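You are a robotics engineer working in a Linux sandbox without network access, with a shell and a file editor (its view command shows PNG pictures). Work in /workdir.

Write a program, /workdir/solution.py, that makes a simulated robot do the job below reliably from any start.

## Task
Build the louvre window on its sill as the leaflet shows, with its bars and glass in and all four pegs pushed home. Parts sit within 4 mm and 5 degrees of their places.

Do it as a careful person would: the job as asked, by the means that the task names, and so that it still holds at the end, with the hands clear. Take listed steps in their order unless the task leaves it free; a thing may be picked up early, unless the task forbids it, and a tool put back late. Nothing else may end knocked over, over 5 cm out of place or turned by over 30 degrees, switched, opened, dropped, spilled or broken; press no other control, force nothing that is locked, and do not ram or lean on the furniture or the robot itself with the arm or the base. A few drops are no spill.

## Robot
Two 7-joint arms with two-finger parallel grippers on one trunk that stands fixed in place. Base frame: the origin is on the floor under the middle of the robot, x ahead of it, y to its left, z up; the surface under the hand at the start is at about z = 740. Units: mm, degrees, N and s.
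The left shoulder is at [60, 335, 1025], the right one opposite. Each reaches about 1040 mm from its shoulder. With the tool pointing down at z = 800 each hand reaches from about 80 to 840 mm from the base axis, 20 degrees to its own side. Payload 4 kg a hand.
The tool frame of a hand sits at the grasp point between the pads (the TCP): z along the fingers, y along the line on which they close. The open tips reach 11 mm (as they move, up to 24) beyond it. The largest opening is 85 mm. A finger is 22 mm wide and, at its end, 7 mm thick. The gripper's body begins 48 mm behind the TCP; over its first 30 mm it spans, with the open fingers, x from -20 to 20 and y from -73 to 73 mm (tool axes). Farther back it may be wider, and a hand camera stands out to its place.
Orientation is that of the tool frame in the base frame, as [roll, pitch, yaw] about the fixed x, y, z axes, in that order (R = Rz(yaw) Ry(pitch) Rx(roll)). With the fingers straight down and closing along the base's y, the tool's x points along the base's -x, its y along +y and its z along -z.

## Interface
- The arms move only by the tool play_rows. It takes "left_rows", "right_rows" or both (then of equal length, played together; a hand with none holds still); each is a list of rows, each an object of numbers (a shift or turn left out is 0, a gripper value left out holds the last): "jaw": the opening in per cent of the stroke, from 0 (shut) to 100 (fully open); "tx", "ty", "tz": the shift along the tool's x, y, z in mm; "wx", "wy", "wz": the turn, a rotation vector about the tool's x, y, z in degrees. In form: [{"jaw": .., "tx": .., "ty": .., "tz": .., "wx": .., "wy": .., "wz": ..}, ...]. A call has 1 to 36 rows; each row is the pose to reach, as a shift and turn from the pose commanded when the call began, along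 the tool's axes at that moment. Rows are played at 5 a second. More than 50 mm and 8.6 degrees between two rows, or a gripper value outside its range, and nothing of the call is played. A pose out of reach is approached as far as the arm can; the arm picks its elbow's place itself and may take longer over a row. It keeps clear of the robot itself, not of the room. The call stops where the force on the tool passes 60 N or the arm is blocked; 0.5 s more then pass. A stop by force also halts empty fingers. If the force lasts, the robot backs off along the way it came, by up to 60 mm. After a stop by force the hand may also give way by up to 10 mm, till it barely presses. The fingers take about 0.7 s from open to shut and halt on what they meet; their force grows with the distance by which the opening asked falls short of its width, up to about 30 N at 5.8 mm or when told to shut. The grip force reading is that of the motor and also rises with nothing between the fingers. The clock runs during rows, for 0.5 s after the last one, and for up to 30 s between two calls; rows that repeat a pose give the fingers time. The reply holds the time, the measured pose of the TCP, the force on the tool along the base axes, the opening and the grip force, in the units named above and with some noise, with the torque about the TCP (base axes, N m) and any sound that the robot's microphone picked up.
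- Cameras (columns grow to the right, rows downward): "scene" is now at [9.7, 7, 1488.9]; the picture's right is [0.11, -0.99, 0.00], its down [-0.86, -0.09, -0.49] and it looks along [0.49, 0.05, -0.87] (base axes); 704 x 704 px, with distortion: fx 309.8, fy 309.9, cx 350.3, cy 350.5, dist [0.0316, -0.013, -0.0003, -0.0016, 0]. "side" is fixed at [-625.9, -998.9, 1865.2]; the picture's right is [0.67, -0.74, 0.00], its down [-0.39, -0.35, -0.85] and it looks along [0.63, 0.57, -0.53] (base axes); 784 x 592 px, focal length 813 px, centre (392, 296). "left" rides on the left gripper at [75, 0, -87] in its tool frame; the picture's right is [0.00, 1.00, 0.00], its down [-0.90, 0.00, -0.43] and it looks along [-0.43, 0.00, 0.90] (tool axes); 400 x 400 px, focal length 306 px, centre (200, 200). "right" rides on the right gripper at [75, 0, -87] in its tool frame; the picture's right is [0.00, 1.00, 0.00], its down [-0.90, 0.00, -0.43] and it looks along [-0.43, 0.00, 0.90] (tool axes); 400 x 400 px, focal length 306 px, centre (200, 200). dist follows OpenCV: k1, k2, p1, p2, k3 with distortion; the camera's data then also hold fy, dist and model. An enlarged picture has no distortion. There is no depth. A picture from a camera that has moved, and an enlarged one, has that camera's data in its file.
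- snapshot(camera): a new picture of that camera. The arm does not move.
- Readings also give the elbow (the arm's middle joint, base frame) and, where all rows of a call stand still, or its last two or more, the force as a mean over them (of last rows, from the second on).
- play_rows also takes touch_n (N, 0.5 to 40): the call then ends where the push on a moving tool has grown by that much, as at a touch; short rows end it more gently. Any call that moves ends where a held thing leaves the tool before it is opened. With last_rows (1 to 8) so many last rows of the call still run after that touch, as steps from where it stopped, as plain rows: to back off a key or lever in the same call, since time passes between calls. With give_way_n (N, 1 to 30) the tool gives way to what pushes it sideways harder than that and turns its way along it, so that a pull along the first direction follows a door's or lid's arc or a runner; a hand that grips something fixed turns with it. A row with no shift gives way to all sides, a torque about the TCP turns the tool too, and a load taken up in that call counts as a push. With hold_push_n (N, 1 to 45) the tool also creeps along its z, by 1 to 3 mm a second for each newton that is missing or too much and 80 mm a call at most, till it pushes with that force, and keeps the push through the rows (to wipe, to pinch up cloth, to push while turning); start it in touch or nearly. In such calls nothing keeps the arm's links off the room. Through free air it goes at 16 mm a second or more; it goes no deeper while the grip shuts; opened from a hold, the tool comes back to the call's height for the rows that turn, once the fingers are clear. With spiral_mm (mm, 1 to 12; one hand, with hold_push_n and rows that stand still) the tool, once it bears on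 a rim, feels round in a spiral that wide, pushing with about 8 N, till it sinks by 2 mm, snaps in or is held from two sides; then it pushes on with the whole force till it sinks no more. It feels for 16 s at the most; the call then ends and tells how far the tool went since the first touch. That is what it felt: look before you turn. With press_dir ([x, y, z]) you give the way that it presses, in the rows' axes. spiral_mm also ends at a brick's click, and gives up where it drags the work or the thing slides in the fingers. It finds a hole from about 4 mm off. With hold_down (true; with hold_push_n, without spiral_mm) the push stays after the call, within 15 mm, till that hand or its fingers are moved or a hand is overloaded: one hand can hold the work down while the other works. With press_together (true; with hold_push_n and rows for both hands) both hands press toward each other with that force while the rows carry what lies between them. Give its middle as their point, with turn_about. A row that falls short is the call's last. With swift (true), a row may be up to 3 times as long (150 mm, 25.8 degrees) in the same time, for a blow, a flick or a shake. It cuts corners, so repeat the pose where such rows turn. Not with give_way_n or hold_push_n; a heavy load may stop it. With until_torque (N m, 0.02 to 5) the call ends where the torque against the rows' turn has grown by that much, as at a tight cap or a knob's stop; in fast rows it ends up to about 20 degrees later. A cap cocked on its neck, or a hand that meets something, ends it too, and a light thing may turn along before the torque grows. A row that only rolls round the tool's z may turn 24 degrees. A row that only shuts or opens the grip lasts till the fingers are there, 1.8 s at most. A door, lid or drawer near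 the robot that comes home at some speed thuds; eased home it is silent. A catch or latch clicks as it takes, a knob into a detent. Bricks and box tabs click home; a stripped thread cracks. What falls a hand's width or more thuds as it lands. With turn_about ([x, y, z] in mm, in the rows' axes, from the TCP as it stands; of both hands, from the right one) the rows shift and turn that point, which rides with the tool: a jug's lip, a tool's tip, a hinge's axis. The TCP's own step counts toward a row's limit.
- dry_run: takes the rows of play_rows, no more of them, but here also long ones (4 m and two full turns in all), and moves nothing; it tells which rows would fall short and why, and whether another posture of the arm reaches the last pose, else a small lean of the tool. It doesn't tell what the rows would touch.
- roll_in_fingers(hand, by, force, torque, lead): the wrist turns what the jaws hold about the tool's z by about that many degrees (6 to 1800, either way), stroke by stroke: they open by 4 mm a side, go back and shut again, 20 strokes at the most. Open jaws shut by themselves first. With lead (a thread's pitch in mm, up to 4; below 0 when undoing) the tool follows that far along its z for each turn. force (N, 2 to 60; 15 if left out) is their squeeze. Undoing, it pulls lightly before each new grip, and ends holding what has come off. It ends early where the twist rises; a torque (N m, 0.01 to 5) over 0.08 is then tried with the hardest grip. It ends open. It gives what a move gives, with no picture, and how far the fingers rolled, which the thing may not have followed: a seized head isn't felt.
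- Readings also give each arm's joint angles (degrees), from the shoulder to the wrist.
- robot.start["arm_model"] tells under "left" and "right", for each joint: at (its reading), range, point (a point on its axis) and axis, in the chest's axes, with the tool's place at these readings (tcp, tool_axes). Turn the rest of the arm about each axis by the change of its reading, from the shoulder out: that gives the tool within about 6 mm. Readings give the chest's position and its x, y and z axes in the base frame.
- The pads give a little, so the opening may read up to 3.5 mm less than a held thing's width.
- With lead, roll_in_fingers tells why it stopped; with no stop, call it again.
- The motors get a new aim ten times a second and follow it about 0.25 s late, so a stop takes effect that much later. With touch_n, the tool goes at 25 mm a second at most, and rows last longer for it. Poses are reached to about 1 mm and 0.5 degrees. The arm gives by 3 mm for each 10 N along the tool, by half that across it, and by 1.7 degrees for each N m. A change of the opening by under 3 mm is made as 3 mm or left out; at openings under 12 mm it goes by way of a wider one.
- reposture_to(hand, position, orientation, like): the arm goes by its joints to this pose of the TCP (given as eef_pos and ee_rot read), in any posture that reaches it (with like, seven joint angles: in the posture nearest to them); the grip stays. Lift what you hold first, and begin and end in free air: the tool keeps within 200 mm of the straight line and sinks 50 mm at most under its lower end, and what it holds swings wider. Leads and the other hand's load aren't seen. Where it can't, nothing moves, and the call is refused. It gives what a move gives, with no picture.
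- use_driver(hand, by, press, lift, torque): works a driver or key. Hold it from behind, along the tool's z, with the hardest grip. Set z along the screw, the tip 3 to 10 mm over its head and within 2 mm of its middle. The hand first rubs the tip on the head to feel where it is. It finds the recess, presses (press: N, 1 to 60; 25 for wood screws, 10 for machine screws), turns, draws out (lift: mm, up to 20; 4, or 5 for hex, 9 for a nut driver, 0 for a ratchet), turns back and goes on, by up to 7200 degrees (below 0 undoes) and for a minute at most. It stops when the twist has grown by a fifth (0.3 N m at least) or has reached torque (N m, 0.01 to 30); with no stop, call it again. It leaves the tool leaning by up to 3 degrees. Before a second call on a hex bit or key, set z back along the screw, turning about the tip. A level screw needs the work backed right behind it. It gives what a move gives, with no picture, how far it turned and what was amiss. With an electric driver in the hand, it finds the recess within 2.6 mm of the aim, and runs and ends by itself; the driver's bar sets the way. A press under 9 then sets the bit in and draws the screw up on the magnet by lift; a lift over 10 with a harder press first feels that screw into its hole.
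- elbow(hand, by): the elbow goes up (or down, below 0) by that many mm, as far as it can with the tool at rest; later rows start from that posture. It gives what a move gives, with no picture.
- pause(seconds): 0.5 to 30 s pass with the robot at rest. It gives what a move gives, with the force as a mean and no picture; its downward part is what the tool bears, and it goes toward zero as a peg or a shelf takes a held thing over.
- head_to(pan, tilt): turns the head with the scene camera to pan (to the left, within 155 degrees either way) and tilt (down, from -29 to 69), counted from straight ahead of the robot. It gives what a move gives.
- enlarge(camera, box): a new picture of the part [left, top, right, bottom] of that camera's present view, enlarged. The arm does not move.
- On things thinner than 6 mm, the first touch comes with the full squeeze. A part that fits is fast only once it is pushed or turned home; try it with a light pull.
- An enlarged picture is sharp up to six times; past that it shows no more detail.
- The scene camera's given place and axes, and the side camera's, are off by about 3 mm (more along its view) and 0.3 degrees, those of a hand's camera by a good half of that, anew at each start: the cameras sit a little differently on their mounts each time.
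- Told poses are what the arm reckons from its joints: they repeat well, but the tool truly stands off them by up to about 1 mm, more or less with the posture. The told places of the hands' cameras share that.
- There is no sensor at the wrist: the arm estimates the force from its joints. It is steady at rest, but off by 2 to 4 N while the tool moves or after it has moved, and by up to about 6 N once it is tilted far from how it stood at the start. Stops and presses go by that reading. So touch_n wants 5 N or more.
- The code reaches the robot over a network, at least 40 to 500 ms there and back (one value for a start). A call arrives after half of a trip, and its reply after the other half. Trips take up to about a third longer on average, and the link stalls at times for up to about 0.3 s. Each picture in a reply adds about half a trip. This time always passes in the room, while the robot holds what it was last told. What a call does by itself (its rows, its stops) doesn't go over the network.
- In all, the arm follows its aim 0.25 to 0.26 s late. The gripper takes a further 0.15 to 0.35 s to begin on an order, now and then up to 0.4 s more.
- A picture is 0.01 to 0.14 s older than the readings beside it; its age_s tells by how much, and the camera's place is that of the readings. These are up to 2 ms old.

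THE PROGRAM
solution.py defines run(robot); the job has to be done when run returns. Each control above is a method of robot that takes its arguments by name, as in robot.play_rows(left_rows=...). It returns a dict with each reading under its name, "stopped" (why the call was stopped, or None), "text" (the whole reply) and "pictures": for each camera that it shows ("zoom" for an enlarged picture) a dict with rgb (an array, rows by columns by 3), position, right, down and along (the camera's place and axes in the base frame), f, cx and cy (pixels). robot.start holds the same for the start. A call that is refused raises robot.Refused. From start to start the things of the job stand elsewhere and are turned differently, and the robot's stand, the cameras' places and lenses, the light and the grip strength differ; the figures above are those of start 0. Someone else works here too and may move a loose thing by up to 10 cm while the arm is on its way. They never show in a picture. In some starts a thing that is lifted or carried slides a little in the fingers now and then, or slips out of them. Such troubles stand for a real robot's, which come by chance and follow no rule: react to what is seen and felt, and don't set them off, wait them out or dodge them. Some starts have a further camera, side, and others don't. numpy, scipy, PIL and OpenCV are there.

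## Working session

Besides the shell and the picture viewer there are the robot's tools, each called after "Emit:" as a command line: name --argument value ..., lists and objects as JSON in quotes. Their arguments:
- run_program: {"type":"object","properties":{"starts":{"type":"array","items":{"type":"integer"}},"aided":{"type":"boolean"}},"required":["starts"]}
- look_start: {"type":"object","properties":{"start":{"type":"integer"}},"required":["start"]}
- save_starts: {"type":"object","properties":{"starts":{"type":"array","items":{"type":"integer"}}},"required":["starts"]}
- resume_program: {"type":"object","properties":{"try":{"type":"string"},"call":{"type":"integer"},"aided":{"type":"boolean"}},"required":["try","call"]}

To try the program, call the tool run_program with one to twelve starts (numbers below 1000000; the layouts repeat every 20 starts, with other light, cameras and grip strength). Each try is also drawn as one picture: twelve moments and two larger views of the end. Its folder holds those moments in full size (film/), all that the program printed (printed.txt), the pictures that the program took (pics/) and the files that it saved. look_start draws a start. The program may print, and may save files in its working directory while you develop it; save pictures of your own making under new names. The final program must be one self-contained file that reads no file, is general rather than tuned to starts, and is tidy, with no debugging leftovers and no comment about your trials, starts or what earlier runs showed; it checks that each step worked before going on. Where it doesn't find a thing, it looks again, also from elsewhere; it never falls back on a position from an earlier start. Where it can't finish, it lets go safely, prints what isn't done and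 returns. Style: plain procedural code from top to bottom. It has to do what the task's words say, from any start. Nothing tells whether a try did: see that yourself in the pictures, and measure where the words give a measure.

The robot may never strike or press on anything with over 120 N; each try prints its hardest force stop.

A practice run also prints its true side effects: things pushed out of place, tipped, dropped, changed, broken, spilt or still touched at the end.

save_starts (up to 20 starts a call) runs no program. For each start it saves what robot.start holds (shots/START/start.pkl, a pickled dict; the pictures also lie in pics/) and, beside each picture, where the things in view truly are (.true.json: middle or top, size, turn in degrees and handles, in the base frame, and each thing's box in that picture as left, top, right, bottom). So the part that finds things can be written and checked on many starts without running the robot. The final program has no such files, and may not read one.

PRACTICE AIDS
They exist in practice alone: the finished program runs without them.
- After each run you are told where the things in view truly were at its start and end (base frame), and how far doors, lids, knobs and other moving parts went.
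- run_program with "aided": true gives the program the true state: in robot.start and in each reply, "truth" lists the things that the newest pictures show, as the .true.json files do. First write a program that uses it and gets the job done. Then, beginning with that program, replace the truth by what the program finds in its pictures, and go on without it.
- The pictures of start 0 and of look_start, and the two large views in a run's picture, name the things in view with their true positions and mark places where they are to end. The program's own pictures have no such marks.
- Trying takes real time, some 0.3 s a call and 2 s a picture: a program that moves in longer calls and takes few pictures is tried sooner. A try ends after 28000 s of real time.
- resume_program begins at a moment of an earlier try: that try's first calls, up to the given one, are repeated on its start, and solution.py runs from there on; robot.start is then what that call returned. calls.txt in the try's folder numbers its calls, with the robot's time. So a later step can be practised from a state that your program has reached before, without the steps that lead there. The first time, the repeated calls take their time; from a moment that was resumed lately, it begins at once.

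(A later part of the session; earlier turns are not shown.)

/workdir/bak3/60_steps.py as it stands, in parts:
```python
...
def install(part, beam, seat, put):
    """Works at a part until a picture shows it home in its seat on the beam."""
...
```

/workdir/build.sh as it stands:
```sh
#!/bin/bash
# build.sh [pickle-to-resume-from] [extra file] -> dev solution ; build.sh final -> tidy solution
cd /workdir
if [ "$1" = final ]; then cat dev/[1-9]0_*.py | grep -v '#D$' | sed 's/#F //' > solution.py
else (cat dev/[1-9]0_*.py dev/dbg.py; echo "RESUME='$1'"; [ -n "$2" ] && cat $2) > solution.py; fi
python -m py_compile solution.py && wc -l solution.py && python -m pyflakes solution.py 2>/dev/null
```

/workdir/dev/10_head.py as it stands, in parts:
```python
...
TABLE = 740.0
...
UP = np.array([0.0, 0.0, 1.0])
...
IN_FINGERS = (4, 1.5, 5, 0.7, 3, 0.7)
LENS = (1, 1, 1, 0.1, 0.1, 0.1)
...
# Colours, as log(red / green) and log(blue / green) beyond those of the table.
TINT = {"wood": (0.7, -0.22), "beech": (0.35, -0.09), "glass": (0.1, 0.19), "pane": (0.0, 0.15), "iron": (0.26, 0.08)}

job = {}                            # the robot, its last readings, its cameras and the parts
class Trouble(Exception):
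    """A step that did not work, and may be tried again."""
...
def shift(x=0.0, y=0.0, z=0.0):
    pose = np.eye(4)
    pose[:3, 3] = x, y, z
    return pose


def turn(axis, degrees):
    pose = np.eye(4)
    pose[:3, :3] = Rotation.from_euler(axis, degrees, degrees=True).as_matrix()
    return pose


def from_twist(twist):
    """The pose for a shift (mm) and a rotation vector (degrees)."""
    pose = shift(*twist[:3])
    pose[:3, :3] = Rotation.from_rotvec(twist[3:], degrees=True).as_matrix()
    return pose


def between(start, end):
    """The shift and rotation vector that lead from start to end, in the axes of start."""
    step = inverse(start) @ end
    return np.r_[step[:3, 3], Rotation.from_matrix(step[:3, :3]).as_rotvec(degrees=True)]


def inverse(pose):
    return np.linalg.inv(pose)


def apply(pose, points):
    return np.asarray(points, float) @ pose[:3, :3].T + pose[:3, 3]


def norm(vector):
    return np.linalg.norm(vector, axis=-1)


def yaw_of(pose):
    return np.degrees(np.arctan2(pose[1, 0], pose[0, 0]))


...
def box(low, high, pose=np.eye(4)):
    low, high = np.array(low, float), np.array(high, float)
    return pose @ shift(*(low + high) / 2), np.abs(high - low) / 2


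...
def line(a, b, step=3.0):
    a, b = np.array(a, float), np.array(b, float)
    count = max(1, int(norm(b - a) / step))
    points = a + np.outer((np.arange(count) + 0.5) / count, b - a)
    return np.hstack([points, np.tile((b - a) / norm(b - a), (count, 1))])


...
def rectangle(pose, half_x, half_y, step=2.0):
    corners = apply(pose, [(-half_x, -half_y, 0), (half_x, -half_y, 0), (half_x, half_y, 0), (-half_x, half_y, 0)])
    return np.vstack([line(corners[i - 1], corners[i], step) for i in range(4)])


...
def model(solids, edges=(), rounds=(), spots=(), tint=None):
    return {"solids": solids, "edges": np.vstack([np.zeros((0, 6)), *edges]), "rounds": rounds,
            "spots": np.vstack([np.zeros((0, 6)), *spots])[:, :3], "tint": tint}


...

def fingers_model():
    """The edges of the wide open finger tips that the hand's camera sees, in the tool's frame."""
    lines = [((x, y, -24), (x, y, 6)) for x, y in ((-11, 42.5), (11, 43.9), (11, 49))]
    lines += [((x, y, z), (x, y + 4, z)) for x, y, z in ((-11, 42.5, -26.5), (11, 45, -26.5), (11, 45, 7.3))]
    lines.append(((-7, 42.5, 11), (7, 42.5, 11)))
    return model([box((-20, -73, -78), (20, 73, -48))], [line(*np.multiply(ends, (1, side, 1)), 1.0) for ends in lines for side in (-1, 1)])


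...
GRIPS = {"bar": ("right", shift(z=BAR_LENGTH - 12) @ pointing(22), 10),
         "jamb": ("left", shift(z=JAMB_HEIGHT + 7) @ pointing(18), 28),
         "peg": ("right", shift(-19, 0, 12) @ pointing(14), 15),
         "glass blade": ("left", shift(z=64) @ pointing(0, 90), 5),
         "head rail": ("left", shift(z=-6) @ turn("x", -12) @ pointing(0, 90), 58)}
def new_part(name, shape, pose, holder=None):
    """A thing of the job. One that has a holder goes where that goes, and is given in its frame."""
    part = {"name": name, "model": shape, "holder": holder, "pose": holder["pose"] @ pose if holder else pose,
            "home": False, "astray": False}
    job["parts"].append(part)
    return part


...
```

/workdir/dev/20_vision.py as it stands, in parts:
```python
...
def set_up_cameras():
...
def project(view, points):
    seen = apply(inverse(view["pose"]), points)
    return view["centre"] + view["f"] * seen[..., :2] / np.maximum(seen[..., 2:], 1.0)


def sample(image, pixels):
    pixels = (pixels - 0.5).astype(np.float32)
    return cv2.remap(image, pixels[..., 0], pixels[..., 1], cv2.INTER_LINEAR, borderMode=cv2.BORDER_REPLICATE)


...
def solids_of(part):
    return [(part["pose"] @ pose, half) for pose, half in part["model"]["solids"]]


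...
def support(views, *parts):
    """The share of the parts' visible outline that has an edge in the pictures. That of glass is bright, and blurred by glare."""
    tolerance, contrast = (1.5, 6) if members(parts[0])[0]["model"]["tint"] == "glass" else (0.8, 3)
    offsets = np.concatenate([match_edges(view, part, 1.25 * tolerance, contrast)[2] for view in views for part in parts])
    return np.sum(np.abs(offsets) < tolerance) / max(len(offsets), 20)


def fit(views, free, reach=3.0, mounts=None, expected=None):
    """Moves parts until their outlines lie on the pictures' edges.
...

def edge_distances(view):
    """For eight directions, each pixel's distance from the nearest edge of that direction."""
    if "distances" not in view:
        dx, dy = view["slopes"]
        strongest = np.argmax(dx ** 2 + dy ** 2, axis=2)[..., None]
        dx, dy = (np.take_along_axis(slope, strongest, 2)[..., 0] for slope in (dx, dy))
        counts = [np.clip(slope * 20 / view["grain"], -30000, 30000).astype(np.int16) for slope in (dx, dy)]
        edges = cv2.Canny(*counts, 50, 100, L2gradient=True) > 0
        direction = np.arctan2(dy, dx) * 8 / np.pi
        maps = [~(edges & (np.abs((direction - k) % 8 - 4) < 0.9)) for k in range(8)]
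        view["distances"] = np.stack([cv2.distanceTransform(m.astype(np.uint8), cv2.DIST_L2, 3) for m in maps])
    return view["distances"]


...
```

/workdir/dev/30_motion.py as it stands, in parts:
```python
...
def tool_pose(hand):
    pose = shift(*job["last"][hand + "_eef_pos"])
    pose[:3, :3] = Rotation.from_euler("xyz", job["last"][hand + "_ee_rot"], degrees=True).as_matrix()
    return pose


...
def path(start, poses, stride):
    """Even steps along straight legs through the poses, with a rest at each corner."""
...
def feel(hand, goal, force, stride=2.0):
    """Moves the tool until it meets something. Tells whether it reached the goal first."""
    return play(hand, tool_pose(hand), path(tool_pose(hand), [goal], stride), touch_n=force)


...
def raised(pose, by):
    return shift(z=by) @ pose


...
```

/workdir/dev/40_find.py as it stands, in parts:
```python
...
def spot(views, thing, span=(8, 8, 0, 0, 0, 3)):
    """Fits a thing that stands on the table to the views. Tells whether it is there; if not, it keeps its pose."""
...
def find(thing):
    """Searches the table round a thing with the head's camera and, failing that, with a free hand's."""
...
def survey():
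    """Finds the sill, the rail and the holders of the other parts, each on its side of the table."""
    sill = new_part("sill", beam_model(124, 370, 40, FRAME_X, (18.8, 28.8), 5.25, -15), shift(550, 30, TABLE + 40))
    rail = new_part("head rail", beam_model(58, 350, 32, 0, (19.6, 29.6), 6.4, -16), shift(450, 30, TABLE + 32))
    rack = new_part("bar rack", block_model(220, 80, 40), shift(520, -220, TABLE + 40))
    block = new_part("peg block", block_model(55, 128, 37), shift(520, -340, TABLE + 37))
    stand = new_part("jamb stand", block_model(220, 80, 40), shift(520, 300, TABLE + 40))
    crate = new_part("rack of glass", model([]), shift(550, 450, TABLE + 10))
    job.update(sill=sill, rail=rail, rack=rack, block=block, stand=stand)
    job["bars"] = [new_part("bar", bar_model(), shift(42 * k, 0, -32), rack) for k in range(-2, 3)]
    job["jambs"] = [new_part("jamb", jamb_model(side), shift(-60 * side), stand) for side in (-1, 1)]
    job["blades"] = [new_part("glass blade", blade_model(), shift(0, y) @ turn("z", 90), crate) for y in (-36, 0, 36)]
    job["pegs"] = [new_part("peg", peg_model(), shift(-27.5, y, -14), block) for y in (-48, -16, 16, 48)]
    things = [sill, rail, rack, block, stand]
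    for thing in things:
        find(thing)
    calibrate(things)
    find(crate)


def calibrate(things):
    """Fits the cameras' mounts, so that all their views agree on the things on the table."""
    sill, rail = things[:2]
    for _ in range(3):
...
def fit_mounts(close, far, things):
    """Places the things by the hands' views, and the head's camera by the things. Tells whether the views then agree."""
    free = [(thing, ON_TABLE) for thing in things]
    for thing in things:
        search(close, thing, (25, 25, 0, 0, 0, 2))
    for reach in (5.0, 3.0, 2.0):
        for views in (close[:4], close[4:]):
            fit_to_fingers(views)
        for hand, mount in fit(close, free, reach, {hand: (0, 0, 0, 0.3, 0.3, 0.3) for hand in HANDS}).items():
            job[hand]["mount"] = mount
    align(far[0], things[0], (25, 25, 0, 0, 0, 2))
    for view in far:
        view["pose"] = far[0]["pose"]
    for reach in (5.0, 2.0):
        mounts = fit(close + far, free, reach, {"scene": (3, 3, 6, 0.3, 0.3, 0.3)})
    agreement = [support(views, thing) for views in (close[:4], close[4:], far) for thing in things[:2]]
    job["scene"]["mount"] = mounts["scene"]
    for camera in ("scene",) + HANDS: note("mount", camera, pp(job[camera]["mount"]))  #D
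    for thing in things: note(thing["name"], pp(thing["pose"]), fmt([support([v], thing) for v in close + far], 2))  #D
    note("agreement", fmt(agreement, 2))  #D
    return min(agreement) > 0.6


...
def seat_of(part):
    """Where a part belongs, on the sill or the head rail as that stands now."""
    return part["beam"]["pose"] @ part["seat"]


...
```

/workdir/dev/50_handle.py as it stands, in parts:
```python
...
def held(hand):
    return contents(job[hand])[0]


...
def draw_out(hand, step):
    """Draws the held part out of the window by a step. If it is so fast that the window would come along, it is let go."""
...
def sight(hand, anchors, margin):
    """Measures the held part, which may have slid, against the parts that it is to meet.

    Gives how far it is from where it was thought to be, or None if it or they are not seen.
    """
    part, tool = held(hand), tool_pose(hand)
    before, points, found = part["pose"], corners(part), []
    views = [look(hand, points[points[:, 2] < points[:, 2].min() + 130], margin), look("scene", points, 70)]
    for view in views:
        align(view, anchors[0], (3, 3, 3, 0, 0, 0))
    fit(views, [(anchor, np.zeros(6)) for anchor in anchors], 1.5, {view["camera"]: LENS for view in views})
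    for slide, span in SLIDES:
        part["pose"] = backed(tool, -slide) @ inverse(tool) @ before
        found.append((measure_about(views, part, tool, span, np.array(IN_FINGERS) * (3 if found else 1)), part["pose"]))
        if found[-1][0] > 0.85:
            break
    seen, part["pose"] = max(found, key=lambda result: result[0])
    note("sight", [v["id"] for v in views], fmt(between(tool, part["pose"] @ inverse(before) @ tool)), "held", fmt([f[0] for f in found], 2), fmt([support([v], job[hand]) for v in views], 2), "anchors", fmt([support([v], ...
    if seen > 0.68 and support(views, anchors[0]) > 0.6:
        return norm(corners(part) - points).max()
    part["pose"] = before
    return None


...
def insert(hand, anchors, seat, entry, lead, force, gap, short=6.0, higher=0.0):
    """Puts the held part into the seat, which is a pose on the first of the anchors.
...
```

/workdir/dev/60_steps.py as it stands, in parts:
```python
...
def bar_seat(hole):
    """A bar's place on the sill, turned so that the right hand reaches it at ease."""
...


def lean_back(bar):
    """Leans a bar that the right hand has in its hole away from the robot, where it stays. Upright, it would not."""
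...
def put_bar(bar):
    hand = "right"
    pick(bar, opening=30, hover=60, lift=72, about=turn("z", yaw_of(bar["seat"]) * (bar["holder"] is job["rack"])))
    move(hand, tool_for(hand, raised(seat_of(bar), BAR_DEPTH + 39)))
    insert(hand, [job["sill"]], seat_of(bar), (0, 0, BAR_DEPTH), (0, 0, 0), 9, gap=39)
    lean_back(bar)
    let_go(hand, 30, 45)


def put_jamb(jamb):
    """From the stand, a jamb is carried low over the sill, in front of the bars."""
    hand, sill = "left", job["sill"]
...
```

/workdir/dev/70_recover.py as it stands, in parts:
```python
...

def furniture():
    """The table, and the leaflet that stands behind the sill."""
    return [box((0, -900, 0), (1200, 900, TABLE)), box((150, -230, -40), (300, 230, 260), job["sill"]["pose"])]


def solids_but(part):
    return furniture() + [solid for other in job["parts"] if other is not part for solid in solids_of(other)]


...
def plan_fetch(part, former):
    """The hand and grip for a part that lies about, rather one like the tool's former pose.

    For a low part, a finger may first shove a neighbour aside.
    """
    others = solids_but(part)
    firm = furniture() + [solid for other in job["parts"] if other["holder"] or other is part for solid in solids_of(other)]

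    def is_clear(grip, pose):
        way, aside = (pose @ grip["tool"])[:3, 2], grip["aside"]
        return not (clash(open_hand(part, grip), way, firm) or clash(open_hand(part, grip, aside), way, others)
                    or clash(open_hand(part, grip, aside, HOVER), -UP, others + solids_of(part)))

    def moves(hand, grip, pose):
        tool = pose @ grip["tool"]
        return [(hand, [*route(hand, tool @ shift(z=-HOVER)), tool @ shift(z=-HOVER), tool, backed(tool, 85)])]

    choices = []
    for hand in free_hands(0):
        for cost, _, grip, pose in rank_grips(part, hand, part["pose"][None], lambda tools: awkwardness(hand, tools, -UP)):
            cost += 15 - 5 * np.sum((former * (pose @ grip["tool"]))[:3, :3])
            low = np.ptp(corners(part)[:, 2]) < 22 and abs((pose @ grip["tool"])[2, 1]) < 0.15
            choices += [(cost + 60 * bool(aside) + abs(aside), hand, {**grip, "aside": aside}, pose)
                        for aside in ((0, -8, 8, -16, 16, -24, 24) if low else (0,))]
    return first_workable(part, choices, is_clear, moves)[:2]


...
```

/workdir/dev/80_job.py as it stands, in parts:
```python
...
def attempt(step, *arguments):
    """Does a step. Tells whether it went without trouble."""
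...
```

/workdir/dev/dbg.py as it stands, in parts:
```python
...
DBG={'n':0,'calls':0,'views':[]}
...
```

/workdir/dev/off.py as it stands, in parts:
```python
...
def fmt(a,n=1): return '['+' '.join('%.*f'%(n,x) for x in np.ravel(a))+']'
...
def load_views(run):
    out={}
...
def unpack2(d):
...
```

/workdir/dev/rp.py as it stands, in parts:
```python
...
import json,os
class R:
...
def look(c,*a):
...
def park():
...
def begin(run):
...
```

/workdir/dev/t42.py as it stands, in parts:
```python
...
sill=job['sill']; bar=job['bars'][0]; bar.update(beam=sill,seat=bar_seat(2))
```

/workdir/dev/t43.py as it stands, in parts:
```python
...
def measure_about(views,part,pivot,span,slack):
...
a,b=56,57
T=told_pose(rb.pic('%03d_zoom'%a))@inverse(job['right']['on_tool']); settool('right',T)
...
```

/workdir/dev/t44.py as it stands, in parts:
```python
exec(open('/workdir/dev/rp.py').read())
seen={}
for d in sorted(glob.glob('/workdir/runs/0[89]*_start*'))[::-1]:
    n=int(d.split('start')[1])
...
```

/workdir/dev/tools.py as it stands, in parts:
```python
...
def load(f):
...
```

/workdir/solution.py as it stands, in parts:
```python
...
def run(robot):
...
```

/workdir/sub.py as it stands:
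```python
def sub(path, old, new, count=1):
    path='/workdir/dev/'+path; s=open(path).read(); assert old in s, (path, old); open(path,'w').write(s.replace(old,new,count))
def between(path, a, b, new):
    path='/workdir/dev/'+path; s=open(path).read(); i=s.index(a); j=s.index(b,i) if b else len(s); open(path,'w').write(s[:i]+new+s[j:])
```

View /tmp/a.png

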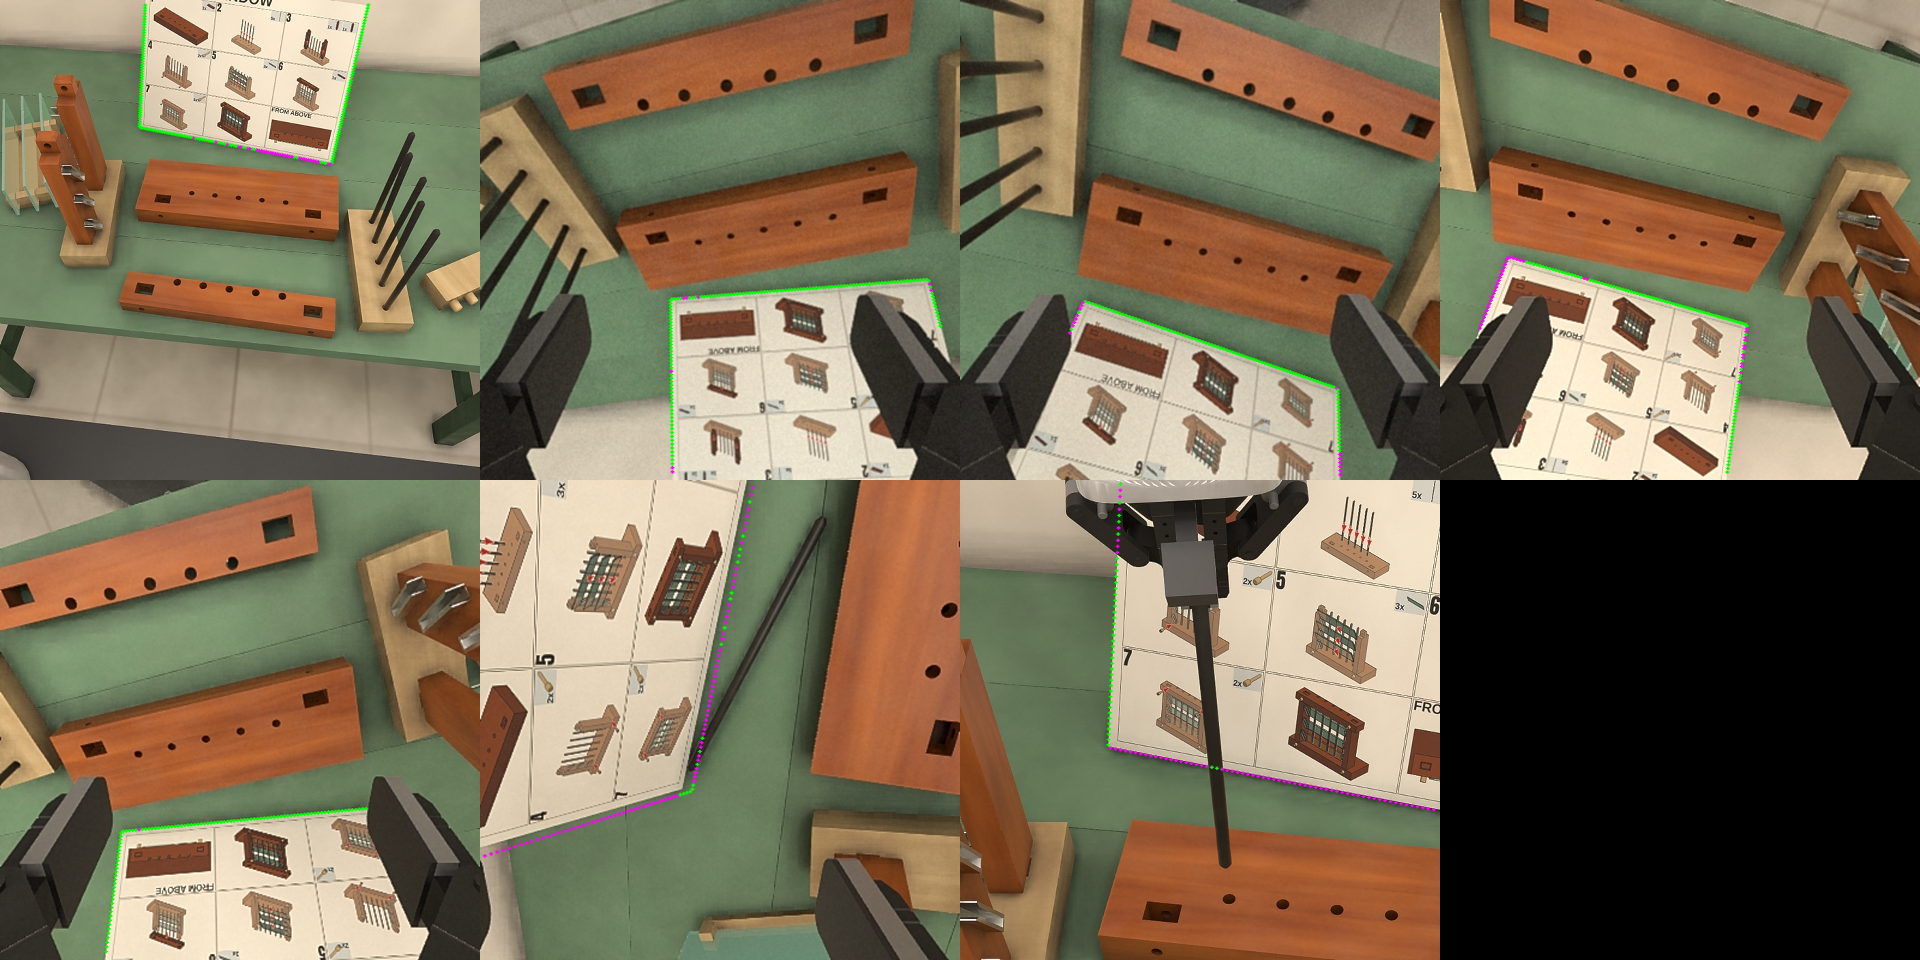

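```bash
cd /workdir && cat > dev/t46.py <<'E'
exec(open('/workdir/dev/rp.py').read())
TINT['paper']=(0.22,0.15)
def leaflet_model():
    lean = shift(z=3.6) @ turn("y", 30)
    sheet = lean @ shift(z=165) @ turn("y", 90)
    return model([box((0, -210, 0), (80, 210, 330), lean)], [rectangle(sheet, 165, 210, 5.0)], spots=[rectangle(sheet, 150, 195, 25.0)], tint="paper")
seen={}
for d in sorted(glob.glob('/workdir/runs/0[89]*_start*'))[::-1]:
    n=int(d.split('start')[1])
    if os.path.basename(d)[:3] in('080','088','089','092'): seen.setdefault(n%20,os.path.basename(d))
IM=[]
for k in sorted(seen):
    st=pickle.load(open('/workdir/shots/%d/start.pkl'%k,'rb'))
    job.clear(); job.update(robot=R(seen[k]),last=dict(st),parts=[],random=np.random.default_rng(0)); set_up_cameras(); park()
    v=look('scene'); L=new_part('leaflet',leaflet_model(),shift(740,50,TABLE))
    spot([v],L,(200,170,0,0,0,45))
    Z,Y=np.meshgrid(np.arange(420,-30,-1.5),np.arange(300,-300,-1.5),indexing='ij')
    im=sample(v['rgb'],project(v,apply(L['pose']@shift(z=3.6)@turn('y',30),np.stack([0*Z,Y,Z],-1))))[...,::-1].copy()
    cv2.rectangle(im,(60,60),(340,280),(0,0,255),1); cv2.putText(im,str(k),(5,290),0,.6,(0,255,255),2); IM.append(im)
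sheet(IM,5)
E
python dev/t46.py | cut -c1-70,100-
```

```text
spot leaflet ['005'] [660.9 56.6 740.0][0.00 0.00 -4.35] [-79.1 6.6 -0
spot leaflet ['005'] [706.2 -60.3 740.0][-0.00 0.00 -0.70] [-33.8 -110
spot leaflet ['005'] [741.6 9.9 740.0][0.00 0.00 2.36] [1.6 -40.1 -0.0
spot leaflet ['005'] [757.8 132.9 740.0][-0.00 0.00 7.52] [17.8 82.9 -
spot leaflet ['004'] [707.0 -69.1 740.0][0.00 0.00 6.56] [-33.0 -119.1
spot leaflet ['005'] [694.6 -47.2 740.0][0.00 0.00 -3.47] [-45.4 -97.2
spot leaflet ['005'] [761.6 92.4 740.0][0.00 0.00 8.41] [21.6 42.4 -0.
spot leaflet ['009'] [733.3 74.8 740.0][-0.00 0.00 -9.08] [-6.7 24.8 -
spot leaflet ['004'] [775.3 -56.5 740.0][-0.00 0.00 6.49] [35.3 -106.5
spot leaflet ['005'] [696.7 -63.2 740.0][0.00 -0.00 6.88] [-43.3 -113.
spot leaflet ['005'] [738.2 33.9 740.0][0.00 0.00 0.76] [-1.8 -16.1 0.
spot leaflet ['007'] [763.5 6.3 740.0][0.00 -0.00 -4.50] [23.5 -43.7 0
spot leaflet ['004'] [750.7 11.0 740.0][-0.00 0.00 -18.56] [10.7 -39.0
spot leaflet ['005'] [787.2 115.2 740.0][-0.00 -0.00 -9.98] [47.2 65.2
spot leaflet ['005'] [666.2 53.9 740.0][0.00 -0.00 4.05] [-73.8 3.9 0.
spot leaflet ['005'] [711.4 86.2 740.0][0.00 -0.00 -9.61] [-28.6 36.2 
spot leaflet ['005'] [753.3 172.6 740.0][0.00 -0.00 -6.74] [13.3 122.6
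spot leaflet ['005'] [756.5 76.6 740.0][-0.00 0.00 -18.38] [16.5 26.6 
spot leaflet ['005'] [779.3 -26.8 740.0][-0.00 -0.00 -7.26] [39.3 -76.
spot leaflet ['005'] [711.9 44.2 740.0][0.00 0.00 10.65] [-28.1 -5.8 -
```

View /tmp/a.png

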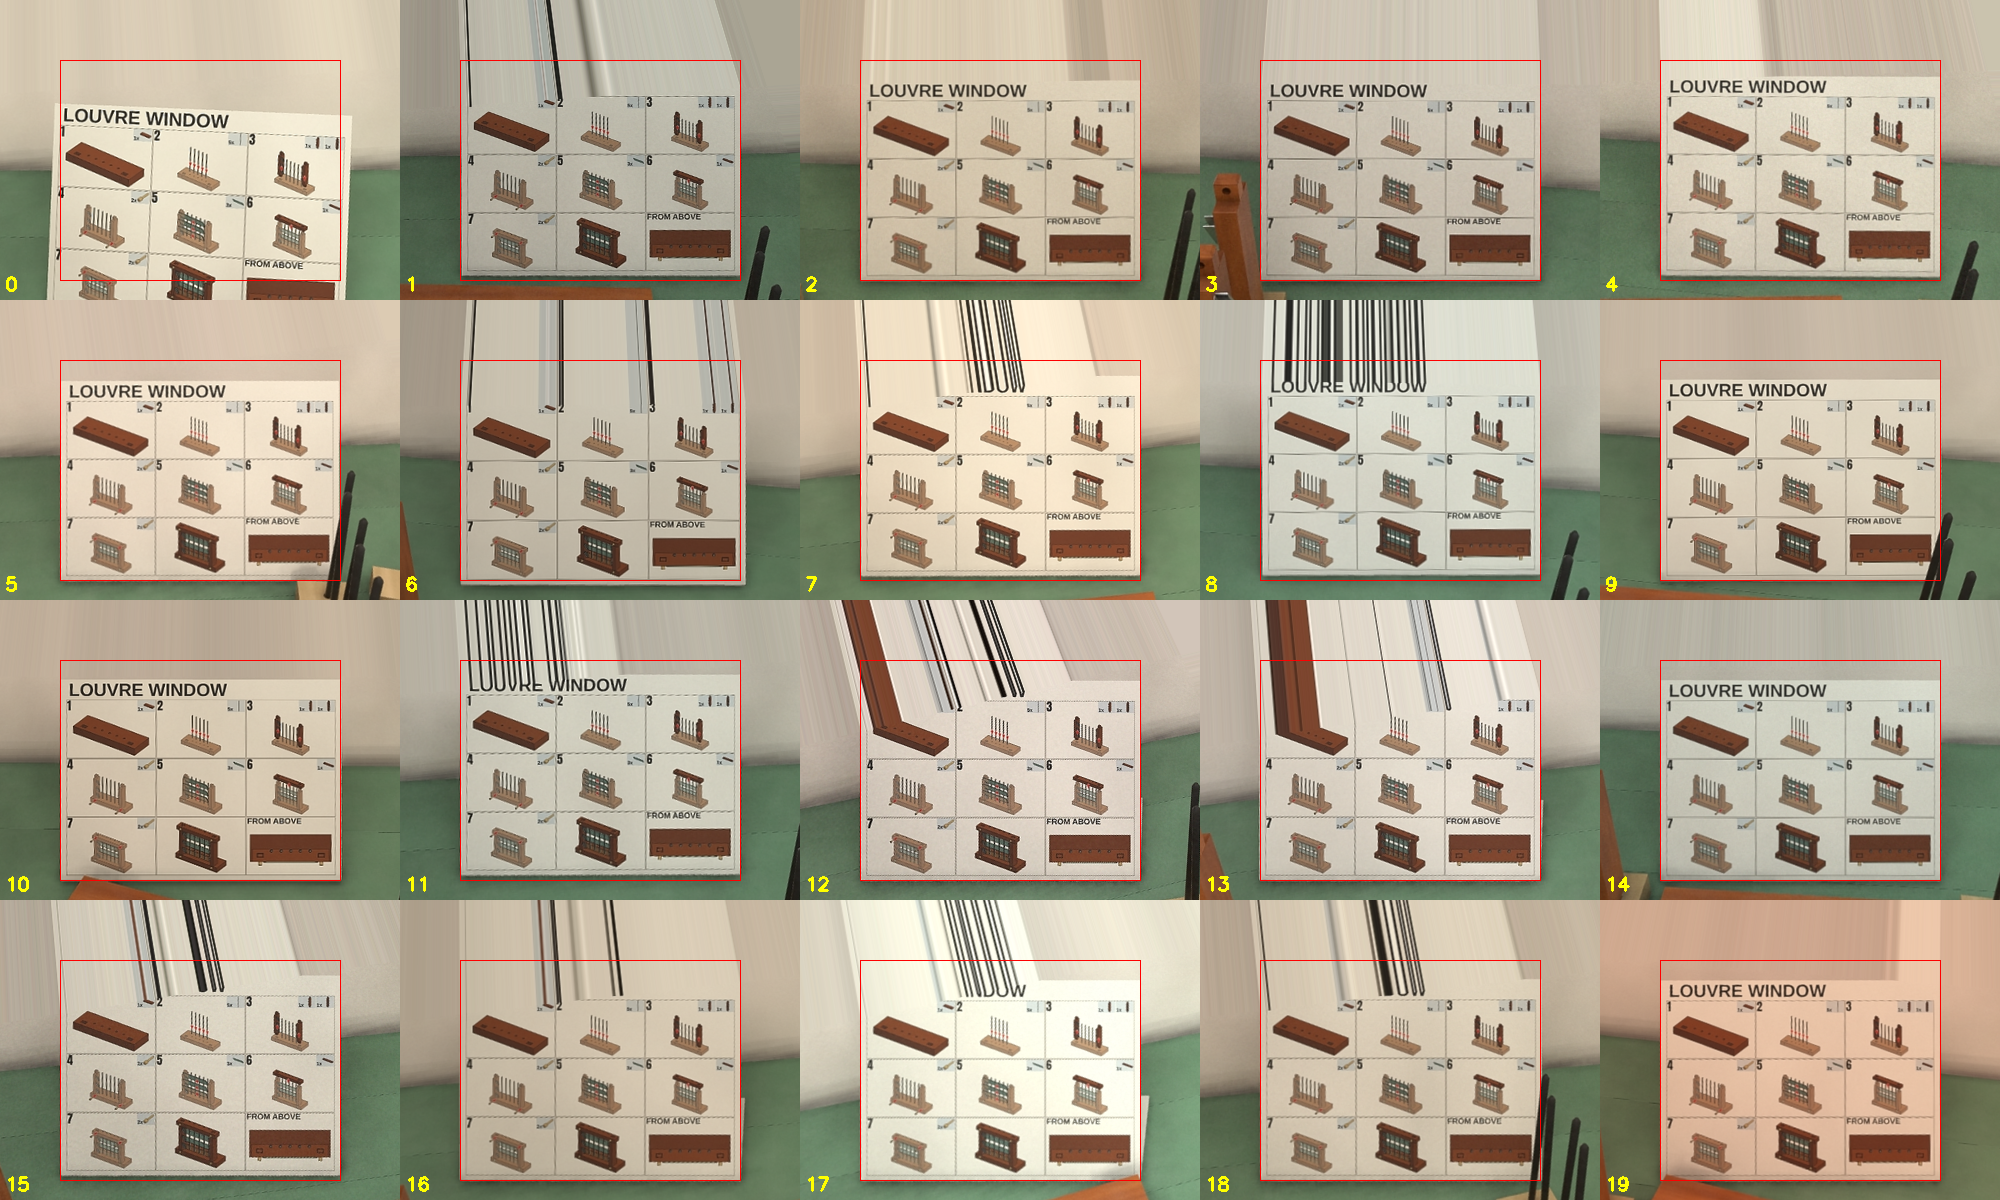

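```bash
cd /workdir && python - <<'E'
import sys
sys.path.insert(0,'/workdir')
from sub import *
sub('10_head.py','''TINT = {"wood": (0.7, -0.22), "beech": (0.35, -0.09), "glass": (0.1, 0.19), "pane": (0.0, 0.15), "iron": (0.26, 0.08)}''',
'''TINT = {"wood": (0.7, -0.22), "beech": (0.35, -0.09), "glass": (0.1, 0.19), "pane": (0.0, 0.15), "iron": (0.26, 0.08),
        "paper": (0.22, 0.15)}''')
sub('10_head.py','''def fingers_model():''','''def leaflet_model():
    """The leaning sheet with its ruled lines; the origin is on the table, under the middle of its lower edge."""
    sheet = shift(z=3.6) @ turn("y", 30) @ shift(z=150)
    face = sheet @ turn("y", 90)
    edges = [rectangle(face, 150, 210, 4.0)] + [line(*apply(sheet, [(0, -200, z), (0, 200, z)]), 12.0) for z in (-59, 31, 120)]
    return model([box((0, -210, -150), (80, 210, 150), sheet)], edges, spots=[rectangle(face, 144, 204, 25.0)], tint="paper")


def fingers_model():''')
sub('20_vision.py','''def edge_distances(view):''','''def agreement(views, *parts):
    """The parts' support, once each view is allowed the little by which its camera or its arm may be off."""
    views = [dict(view) for view in views]
    for view in views:
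        fit([view], [(part, np.zeros(6)) for part in parts], 2.5, {view["camera"]: LENS})
    return support(views, *parts)


def edge_distances(view):''')
sub('40_find.py','''    agreement = [support(views, thing) for views in (close[:4], close[4:], far) for thing in things[:2]]
''','''    shares = [agreement(views, thing) for views in (close[:4], close[4:], far) for thing in things[:2]]
''')
sub('40_find.py','''fmt(agreement, 2))''','''fmt(shares, 2))''')
sub('40_find.py','''min(agreement) > 0.6''','''min(shares) > 0.6''')
sub('40_find.py','''    find(crate)
''','''    find(crate)
    leaflet = {"name": "leaflet", "model": leaflet_model(), "pose": shift(740, 50, TABLE)}
    job["furniture"] = [box((0, -900, 0), (1200, 900, TABLE))]
    if attempt(find, leaflet):
        job["furniture"] += [(pose, half + 5) for pose, half in solids_of(leaflet)]
''')
sub('40_find.py','''"""Finds the sill, the rail and the holders of the other parts, each on its side of the table."""''','''"""Finds the sill, the rail, the holders of the other parts and the leaflet, each on its side of the table."""''')
sub('70_recover.py','''def furniture():
    """The table, and the leaflet that stands behind the sill."""
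    return [box((0, -900, 0), (1200, 900, TABLE)), box((150, -230, -40), (300, 230, 260), job["sill"]["pose"])]


''','')
sub('70_recover.py','''    return furniture() + [''','''    return job["furniture"] + [''')
sub('70_recover.py','''    firm = furniture() + [''','''    firm = job["furniture"] + [''')
sub('50_handle.py','''        found.append((measure_about(views, part, tool, span, np.array(IN_FINGERS) * (3 if found else 1)), part["pose"]))
        if found[-1][0] > 0.85:
            break
    seen, part["pose"] = max(found, key=lambda result: result[0])
''','''        seen = measure_about(views, part, tool, span, np.array(IN_FINGERS) * (3 if found else 1))
        found.append((agreement(views, part), seen, part["pose"]))
        if seen > 0.85 or found[-1][0] > 0.98:
            break
    agreed, seen, part["pose"] = max(found, key=lambda result: result[0])
''')
sub('50_handle.py','''"held", fmt([f[0] for f in found], 2),''','''"held", fmt([f[1] for f in found], 2), "agreed", fmt([f[0] for f in found], 2),''')
sub('50_handle.py','''    if seen > 0.68 and support(views, anchors[0]) > 0.6:''','''    if (seen > 0.68 or agreed > 0.9) and support(views, anchors[0]) > 0.6:''')
E
cat > dev/t46.py <<'E'
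exec(open('/workdir/dev/rp.py').read())
from multiprocessing import Pool
cv2.setNumThreads(1)
def note(*a): pass
def one(run):
    k=int(run.split('start')[1])%20
    st=pickle.load(open('/workdir/shots/%d/start.pkl'%k,'rb'))
    job.clear(); job.update(robot=R(run),last=dict(st),parts=[],random=np.random.default_rng(0)); set_up_cameras(); park()
    v=look('scene'); L={'name':'leaflet','model':leaflet_model(),'pose':shift(740,50,TABLE)}
    ok=spot([v],L,(200,170,0,0,0,45)); return k,fmt(np.r_[L['pose'][:2,3],yaw_of(L['pose'])],0),'%.2f'%support([v],L)
runs=[os.path.basename(d) for d in glob.glob('/workdir/runs/0*_start*') if os.path.basename(d)[:3] in('071','078','080','088','089','092')]
res=sorted(Pool(4).map(one,runs))
for k in range(20): print(k,*[r[1]+r[2] for r in res if r[0]==k])
E
nproc; OMP_NUM_THREADS=1 python dev/t46.py
cat > dev/t47.py <<'E'
exec(open('/workdir/dev/off.py').read())
def case(run,kind,a,b,show=True):
    V=load_views(run); import os
    job.clear(); job.update(pickle.load(open(sorted(glob.glob('/workdir/runs/%s/job_*.pkl'%run),key=os.path.getmtime)[0],'rb')))
    hand=V[a]['camera']; T=V[a]['tool'][hand]
    job['last']={hand+'_eef_pos':T[:3,3],hand+'_ee_rot':Rotation.from_matrix(T[:3,:3]).as_euler('xyz',degrees=True)}; job[hand]['pose']=T
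    for p,(n,P) in zip(job['parts'],V[a]['parts']): p['pose']=P; p['holder']=None
    part=min((p for p in job['parts'] if p['name']==kind),key=lambda p:norm((p['pose']@GRIPS[kind][1]-T)[:3,3])); part['holder']=job[hand]
    anchors=[job['sill']]+(job['jambs'] if kind in('glass blade','head rail') else [])
    if kind=='peg' and T[2,3]>900: anchors=[job['rail']]
    q=[unpack2(V[a]),unpack2(V[b])]; globals()['look']=lambda *x:q.pop(0)
    return sight(hand,anchors,50)
def note(*a): print('   ',*a[1:8])
if __name__=='__main__':
  for c in[('071_start100','bar',108,109),('071_start100','bar',111,112),('071_start100','head rail',499,500),('078_start111','peg',557,558),('078_start119','glass blade',431,432),('079_start131','glass blade',376,377),('080_start141','jamb',166,167),('088_start143','glass blade',350,351),('088_start148','bar',180,181),('091_start146','peg',83,84),('088_start161','bar',127,128),('079_start131','bar',115,116)]:
    print(c); case(*c)
E
python dev/t47.py; python dev/t43.py | grep sight | cut -c1-150; cat > dev/t41.py <<'E'
exec(open('/workdir/dev/rp.py').read())
begin('092_start164')
_fm=fit_mounts
def fit_mounts(close,far,things): _fm(close,far,things); sys.exit()
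survey()
E
python dev/t41.py | tail -1
```

```text
2
0 [661 57 -4]0.70 [670 48 -4]0.69 [672 49 -5]0.57 [685 58 -5]0.56
1 [715 -61 -1]0.65 [715 -68 -1]0.83 [724 -60 -1]0.64 [740 50 0]0.06 [740 50 0]0.06 [740 50 0]0.09
2 [737 15 3]0.75 [742 10 2]0.87 [744 10 3]0.62
3 [753 124 8]0.68 [758 132 8]0.73 [759 124 8]0.83
4 [713 -69 6]0.81 [715 -67 6]0.57 [722 -66 6]0.63
5 [694 -47 -4]0.71 [697 -51 -3]0.80 [740 50 0]0.07
6 [743 84 8]0.57 [750 94 8]0.71 [751 89 7]0.75 [762 92 8]0.95
7 [739 76 -8]0.78 [750 71 -9]0.66 [759 78 -9]0.76 [759 79 -8]0.64
8 [787 -57 7]0.62 [787 -61 7]0.62 [788 -56 7]0.81
9 [698 -63 6]0.60 [740 50 0]0.08 [740 50 0]0.11
10 [731 32 0]0.77 [733 38 -0]0.56 [740 50 0]0.33 [741 29 1]0.65
11 [776 -3 -4]0.77 [784 9 -4]0.79
12 [740 50 0]0.15 [751 11 -19]0.89 [753 20 -18]0.72
13 [780 112 -10]0.58 [782 114 -10]0.84 [797 122 -10]0.70
14 [666 54 4]0.92 [740 50 0]0.14 [740 50 0]0.14
15 [709 89 -10]0.73 [709 91 -10]0.87 [729 83 -10]0.72 [740 50 0]0.13
16 [753 173 -7]0.76 [760 167 -7]0.85
17 [757 77 -18]0.88
18 [779 -27 -7]0.67
19 [712 44 11]0.84 [725 46 11]0.56 [740 50 0]0.13
('071_start100', 'bar', 108, 109)
    [108, 109] [1.0 0.4 -0.8 0.2 3.1 -0.1] held [0.89] agreed [0.91] [0.83 0.95]
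('071_start100', 'bar', 111, 112)
    [111, 112] [-1.5 -0.1 9.7 -0.3 -0.8 0.1] held [0.98] agreed [0.99] [1.00 0.97]
('071_start100', 'head rail', 499, 500)
    [499, 500] [-1.0 0.1 -9.2 -0.5 3.9 -0.4] held [0.98] agreed [0.99] [0.99 0.98]
('078_start111', 'peg', 557, 558)
    [557, 558] [2.3 0.0 -3.8 0.0 11.9 0.1] held [0.72 0.80 0.99] agreed [0.76 0.79 0.97] [0.99 0.00]
('078_start119', 'glass blade', 431, 432)
    [431, 432] [1.7 0.2 0.5 0.0 0.2 0.1] held [0.87] agreed [0.87] [0.90 0.85]
('079_start131', 'glass blade', 376, 377)
    [376, 377] [-1.6 -0.2 13.3 -0.2 0.2 0.0] held [0.90] agreed [0.90] [1.00 0.86]
('080_start141', 'jamb', 166, 167)
    [166, 167] [6.7 0.0 22.6 0.1 0.1 -0.1] held [0.94] agreed [0.94] [0.95 0.94]
('088_start143', 'glass blade', 350, 351)
    [350, 351] [-0.9 -0.9 32.2 -0.3 0.1 -0.1] held [0.66 1.00] agreed [0.66 1.00] [1.00 1.00]
('088_start148', 'bar', 180, 181)
    [180, 181] [5.6 0.2 10.4 0.3 0.6 -0.1] held [0.99] agreed [1.00] [1.00 0.99]
('091_start146', 'peg', 83, 84)
    [83, 84] [3.8 -0.7 -1.4 0.1 -5.5 0.1] held [0.90] agreed [0.91] [0.90 0.00]
('088_start161', 'bar', 127, 128)
    [127, 128] [-3.0 0.3 4.2 0.0 0.2 0.0] held [0.99] agreed [0.98] [0.99 1.00]
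('079_start131', 'bar', 115, 116)
    [115, 116] [-0.5 -0.1 1.6 0.1 0.4 -0.0] held [0.97] agreed [0.98] [0.99 0.95]
sight ['056', '057'] [-0.6 1.0 0.7 -0.2 0.2 0.1] held [0.75 0.95] agreed [0.98 0.94] [1.00 0.52] anchors [0.99 1.00] ['[-0.8 1.0 -0.4]', '[-0.1 0.1 0.
agreement [0.89 0.95 0.82 0.91 1.00 1.00]
```

```bash
cd /workdir && python - <<'E'
import sys
sys.path.insert(0,'/workdir')
from sub import *
between('10_head.py','def leaflet_model():','def fingers_model():','''def leaflet_model():
    """The origin is on the table, under the middle of the leaning sheet's lower edge. The upper edge is lost against the wall."""
    sheet = shift(z=3.6) @ turn("y", 30) @ shift(z=150)
    rim = apply(sheet, [(0, 210, 100), (0, 210, -150), (0, -210, -150), (0, -210, 100)])
    edges = [line(a, b, 4.0) for a, b in zip(rim, rim[1:])]
    spots = [rectangle(sheet @ turn("y", 90), 146, 206, 25.0)]
    return model([box((0, -210, -150), (80, 210, 150), sheet)], edges, spots=spots, tint="paper")


''')
E
grep -n "def leaflet_model" -A12 dev/10_head.py; OMP_NUM_THREADS=1 python dev/t46.py
```

```text
228:def leaflet_model():
229-    """The origin is on the table, under the middle of the leaning sheet's lower edge. The upper edge is lost against the wall."""
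230-    sheet = shift(z=3.6) @ turn("y", 30) @ shift(z=150)
231-    rim = apply(sheet, [(0, 210, 100), (0, 210, -150), (0, -210, -150), (0, -210, 100)])
232-    edges = [line(a, b, 4.0) for a, b in zip(rim, rim[1:])]
233-    spots = [rectangle(sheet @ turn("y", 90), 146, 206, 25.0)]
234-    return model([box((0, -210, -150), (80, 210, 150), sheet)], edges, spots=spots, tint="paper")
235-
236-
237-def fingers_model():
238-    """The edges of the wide open finger tips that the hand's camera sees, in the tool's frame."""
239-    lines = [((x, y, -24), (x, y, 6)) for x, y in ((-11, 42.5), (11, 43.9), (11, 49))]
240-    lines += [((x, y, z), (x, y + 4, z)) for x, y, z in ((-11, 42.5, -26.5), (11, 45, -26.5), (11, 45, 7.3))]
0 [661 57 -4]0.73 [670 48 -4]1.00 [683 53 -5]0.72 [689 51 -5]0.97
1 [711 -59 -1]0.73 [715 -68 -1]1.00 [720 -65 -1]0.73 [727 -58 -1]0.73 [728 -58 -1]0.72 [733 -56 -0]0.72
2 [737 15 3]0.83 [742 10 2]1.00 [744 10 3]0.72
3 [753 124 8]0.73 [758 133 7]0.79 [759 124 8]1.00
4 [713 -69 6]0.83 [721 -67 6]0.75 [727 -65 6]0.72
5 [695 -47 -3]0.71 [697 -51 -3]0.82 [706 -44 -3]0.73
6 [750 94 8]0.77 [751 86 8]0.99 [751 89 7]0.86 [762 92 8]0.99
7 [739 76 -8]1.00 [751 77 -9]0.73 [756 78 -9]0.98 [763 81 -8]0.77
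8 [780 -62 7]0.57 [788 -56 7]1.00 [799 -54 7]0.71
9 [697 -63 7]0.75 [708 -64 7]0.73 [710 -67 7]0.73
10 [730 32 0]0.86 [735 40 0]0.70 [741 29 1]0.86 [751 37 1]0.72
11 [776 -3 -4]1.00 [784 9 -4]0.99
12 [751 11 -19]0.95 [753 20 -18]0.76 [763 11 -19]0.99
13 [780 112 -10]0.77 [782 114 -10]0.95 [801 121 -10]0.76
14 [666 54 4]1.00 [679 48 3]0.72 [680 58 5]0.72
15 [708 87 -10]0.73 [709 91 -10]1.00 [727 94 -10]0.72 [734 90 -10]1.00
16 [753 173 -7]0.84 [760 167 -7]1.00
17 [756 76 -18]0.96
18 [779 -27 -7]0.76
19 [712 44 11]0.90 [730 58 11]0.72 [737 50 11]0.86
```

```bash
cd /workdir && sed -i 's/146, 206, 25.0/135, 195, 25.0/' dev/10_head.py && sed -i 's/ok=spot(\[v\],L,(200,170,0,0,0,45));/ok=spot([v],L,(200,170,0,0,0,45)); spot([v],L);/' dev/t46.py && OMP_NUM_THREADS=1 python dev/t46.py
```

```text
0 [661 57 -4]0.73 [664 50 -6]0.71 [669 55 -5]0.83 [670 48 -4]1.00
1 [705 -63 -1]0.69 [706 -60 -1]0.67 [711 -58 -0]0.65 [711 -60 -1]0.75 [715 -68 -1]1.00 [720 -66 -1]0.75
2 [737 15 3]0.83 [742 10 2]1.00 [744 10 3]0.73
3 [753 124 8]0.73 [758 133 7]0.76 [759 124 8]1.00
4 [713 -69 6]0.92 [721 -67 6]0.84 [727 -65 6]0.73
5 [695 -47 -3]0.70 [697 -51 -3]0.80 [706 -44 -3]0.73
6 [743 86 8]0.96 [750 94 8]0.78 [751 86 8]0.99 [751 89 7]0.90
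7 [733 75 -9]0.79 [739 76 -8]1.00 [751 77 -9]0.73 [758 74 -8]0.76
8 [776 -59 7]0.65 [787 -62 7]0.73 [788 -56 7]1.00
9 [689 -71 7]0.63 [697 -63 7]0.75 [697 -66 7]0.74
10 [730 32 0]0.86 [735 38 0]0.70 [738 34 1]0.70 [741 29 1]0.83
11 [764 6 -4]0.90 [776 -3 -4]1.00
12 [739 9 -19]0.77 [751 11 -19]0.96 [753 20 -18]0.75
13 [780 112 -10]0.76 [782 114 -10]0.97 [787 115 -10]0.74
14 [666 54 4]1.00 [679 48 3]0.72 [680 58 5]0.72
15 [706 91 -10]0.76 [709 89 -10]0.73 [709 91 -10]1.00 [711 86 -10]0.88
16 [753 173 -7]0.86 [760 167 -7]1.00
17 [757 77 -18]0.95
18 [779 -27 -7]0.76
19 [712 44 11]0.90 [716 43 11]0.60 [730 58 11]0.72
```

```bash
cd /workdir && python - <<'E'
import sys
sys.path.insert(0,'/workdir')
from sub import *
sub('40_find.py','half + 5) for pose, half in solids_of(leaflet)','half + 8) for pose, half in solids_of(leaflet)')
sub('60_steps.py','''9, gap=39)
    lean_back(bar)
''','''9, gap=39)
    if (bar["pose"] - seat_of(bar))[2, 3] < -2.5 and feel(hand, raised(tool_pose(hand), -12), 9):
        draw_out(hand, 85 * UP)
        bar["pose"] = tool_pose(hand) @ inverse(GRIPS["bar"][1])
        raise Trouble("the bar does not meet the floor of its hole")
    lean_back(bar)
''')
E
cat dev/hook5.py | head -30; cp /tmp/j167.pkl runs/092_start167/job_survey.pkl; python - <<'E'
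import pickle
d=pickle.load(open('/workdir/runs/092_start167/job_survey.pkl','rb')); d.pop('last'); pickle.dump(d,open('/workdir/runs/092_start167/job_survey.pkl','wb'))
E
cat > dev/hook6.py <<'E'
def dev_hook():
    leaflet = {"name": "leaflet", "model": leaflet_model(), "pose": shift(740, 50, TABLE)}
    job["furniture"] = [box((0, -900, 0), (1200, 900, TABLE))]
    if attempt(find, leaflet):
        job["furniture"] += [(pose, half + 8) for pose, half in solids_of(leaflet)]
    bar=job['bars'][0]; bar.update(beam=job['sill'],seat=bar_seat(2),holder=None,astray=True); bar['pose']=seat_of(bar)
_sight=sight
def sight(hand,anchors,margin):
    part=held(hand)
    if part is job['bars'][1] and DBG.setdefault('fake',0)<2:
        DBG['fake']+=1
        part['pose']=tool_pose(hand)@from_twist([6,2.6,35,0,-6,0])@inverse(GRIPS['bar'][1])
        return 40 if DBG['fake']==1 else 1
    return _sight(hand,anchors,margin)
def build():
    for bar, hole in zip(job["bars"], (2, 1)):
        install(bar, job['sill'], bar_seat(hole), put_bar)
E
./build.sh /workdir/runs/092_start167/job_survey.pkl dev/hook6.py
```

```text
def truths(tag):
    r=job['robot'].snapshot(camera='scene')
    for t in r.get('truth',[]):
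        if ('peg' in t['name'] and t['centre'][1]>-250): note('TRUE',tag,t['centre'],t['yaw']+90,t['tilt'],t['foot_top_z'])
_wedge=wedge_peg
def wedge_peg(peg,rolls):
    if not DBG.get('kicked'):
        DBG['kicked']=1
        settle('right',tool_for('right',seat_of(peg)@turn('z',-18)@turn('y',-8)@shift(5-PEG_SHAFT)))
        truths('kicked'); note('right',fmt(job['last']['right_force']),job['last']['right_width'])
        return True
    r=_wedge(peg,rolls); truths('wedged'); raise Lost('TEST DONE')
def stand_down(): pass
def dev_trouble(): pass
_review=review
def review(part):
    _review(part); truths('review'); note('BELIEF',pp(part['pose']@shift(17)),part['astray'])
    DBG['rev']=DBG.get('rev',0)+1
    if DBG['rev']>3: raise Lost('TEST TOO LONG')
    if DBG['rev']==1: part.update(holder=None,astray=True)
_seize=seize
def seize(hand,part,grip):
    note('BELIEF',pp(part['pose']@shift(17)),'grip',pp(grip['tool']),pp(part['pose']@grip['tool'])); _seize(hand,part,grip)
def build():
    for p in job['pegs']: p.pop('seat',None)
    install(next_peg(-JAMB_Y),job['sill'],shift(-62,-JAMB_Y,-15),put_peg)
2067 solution.py
```

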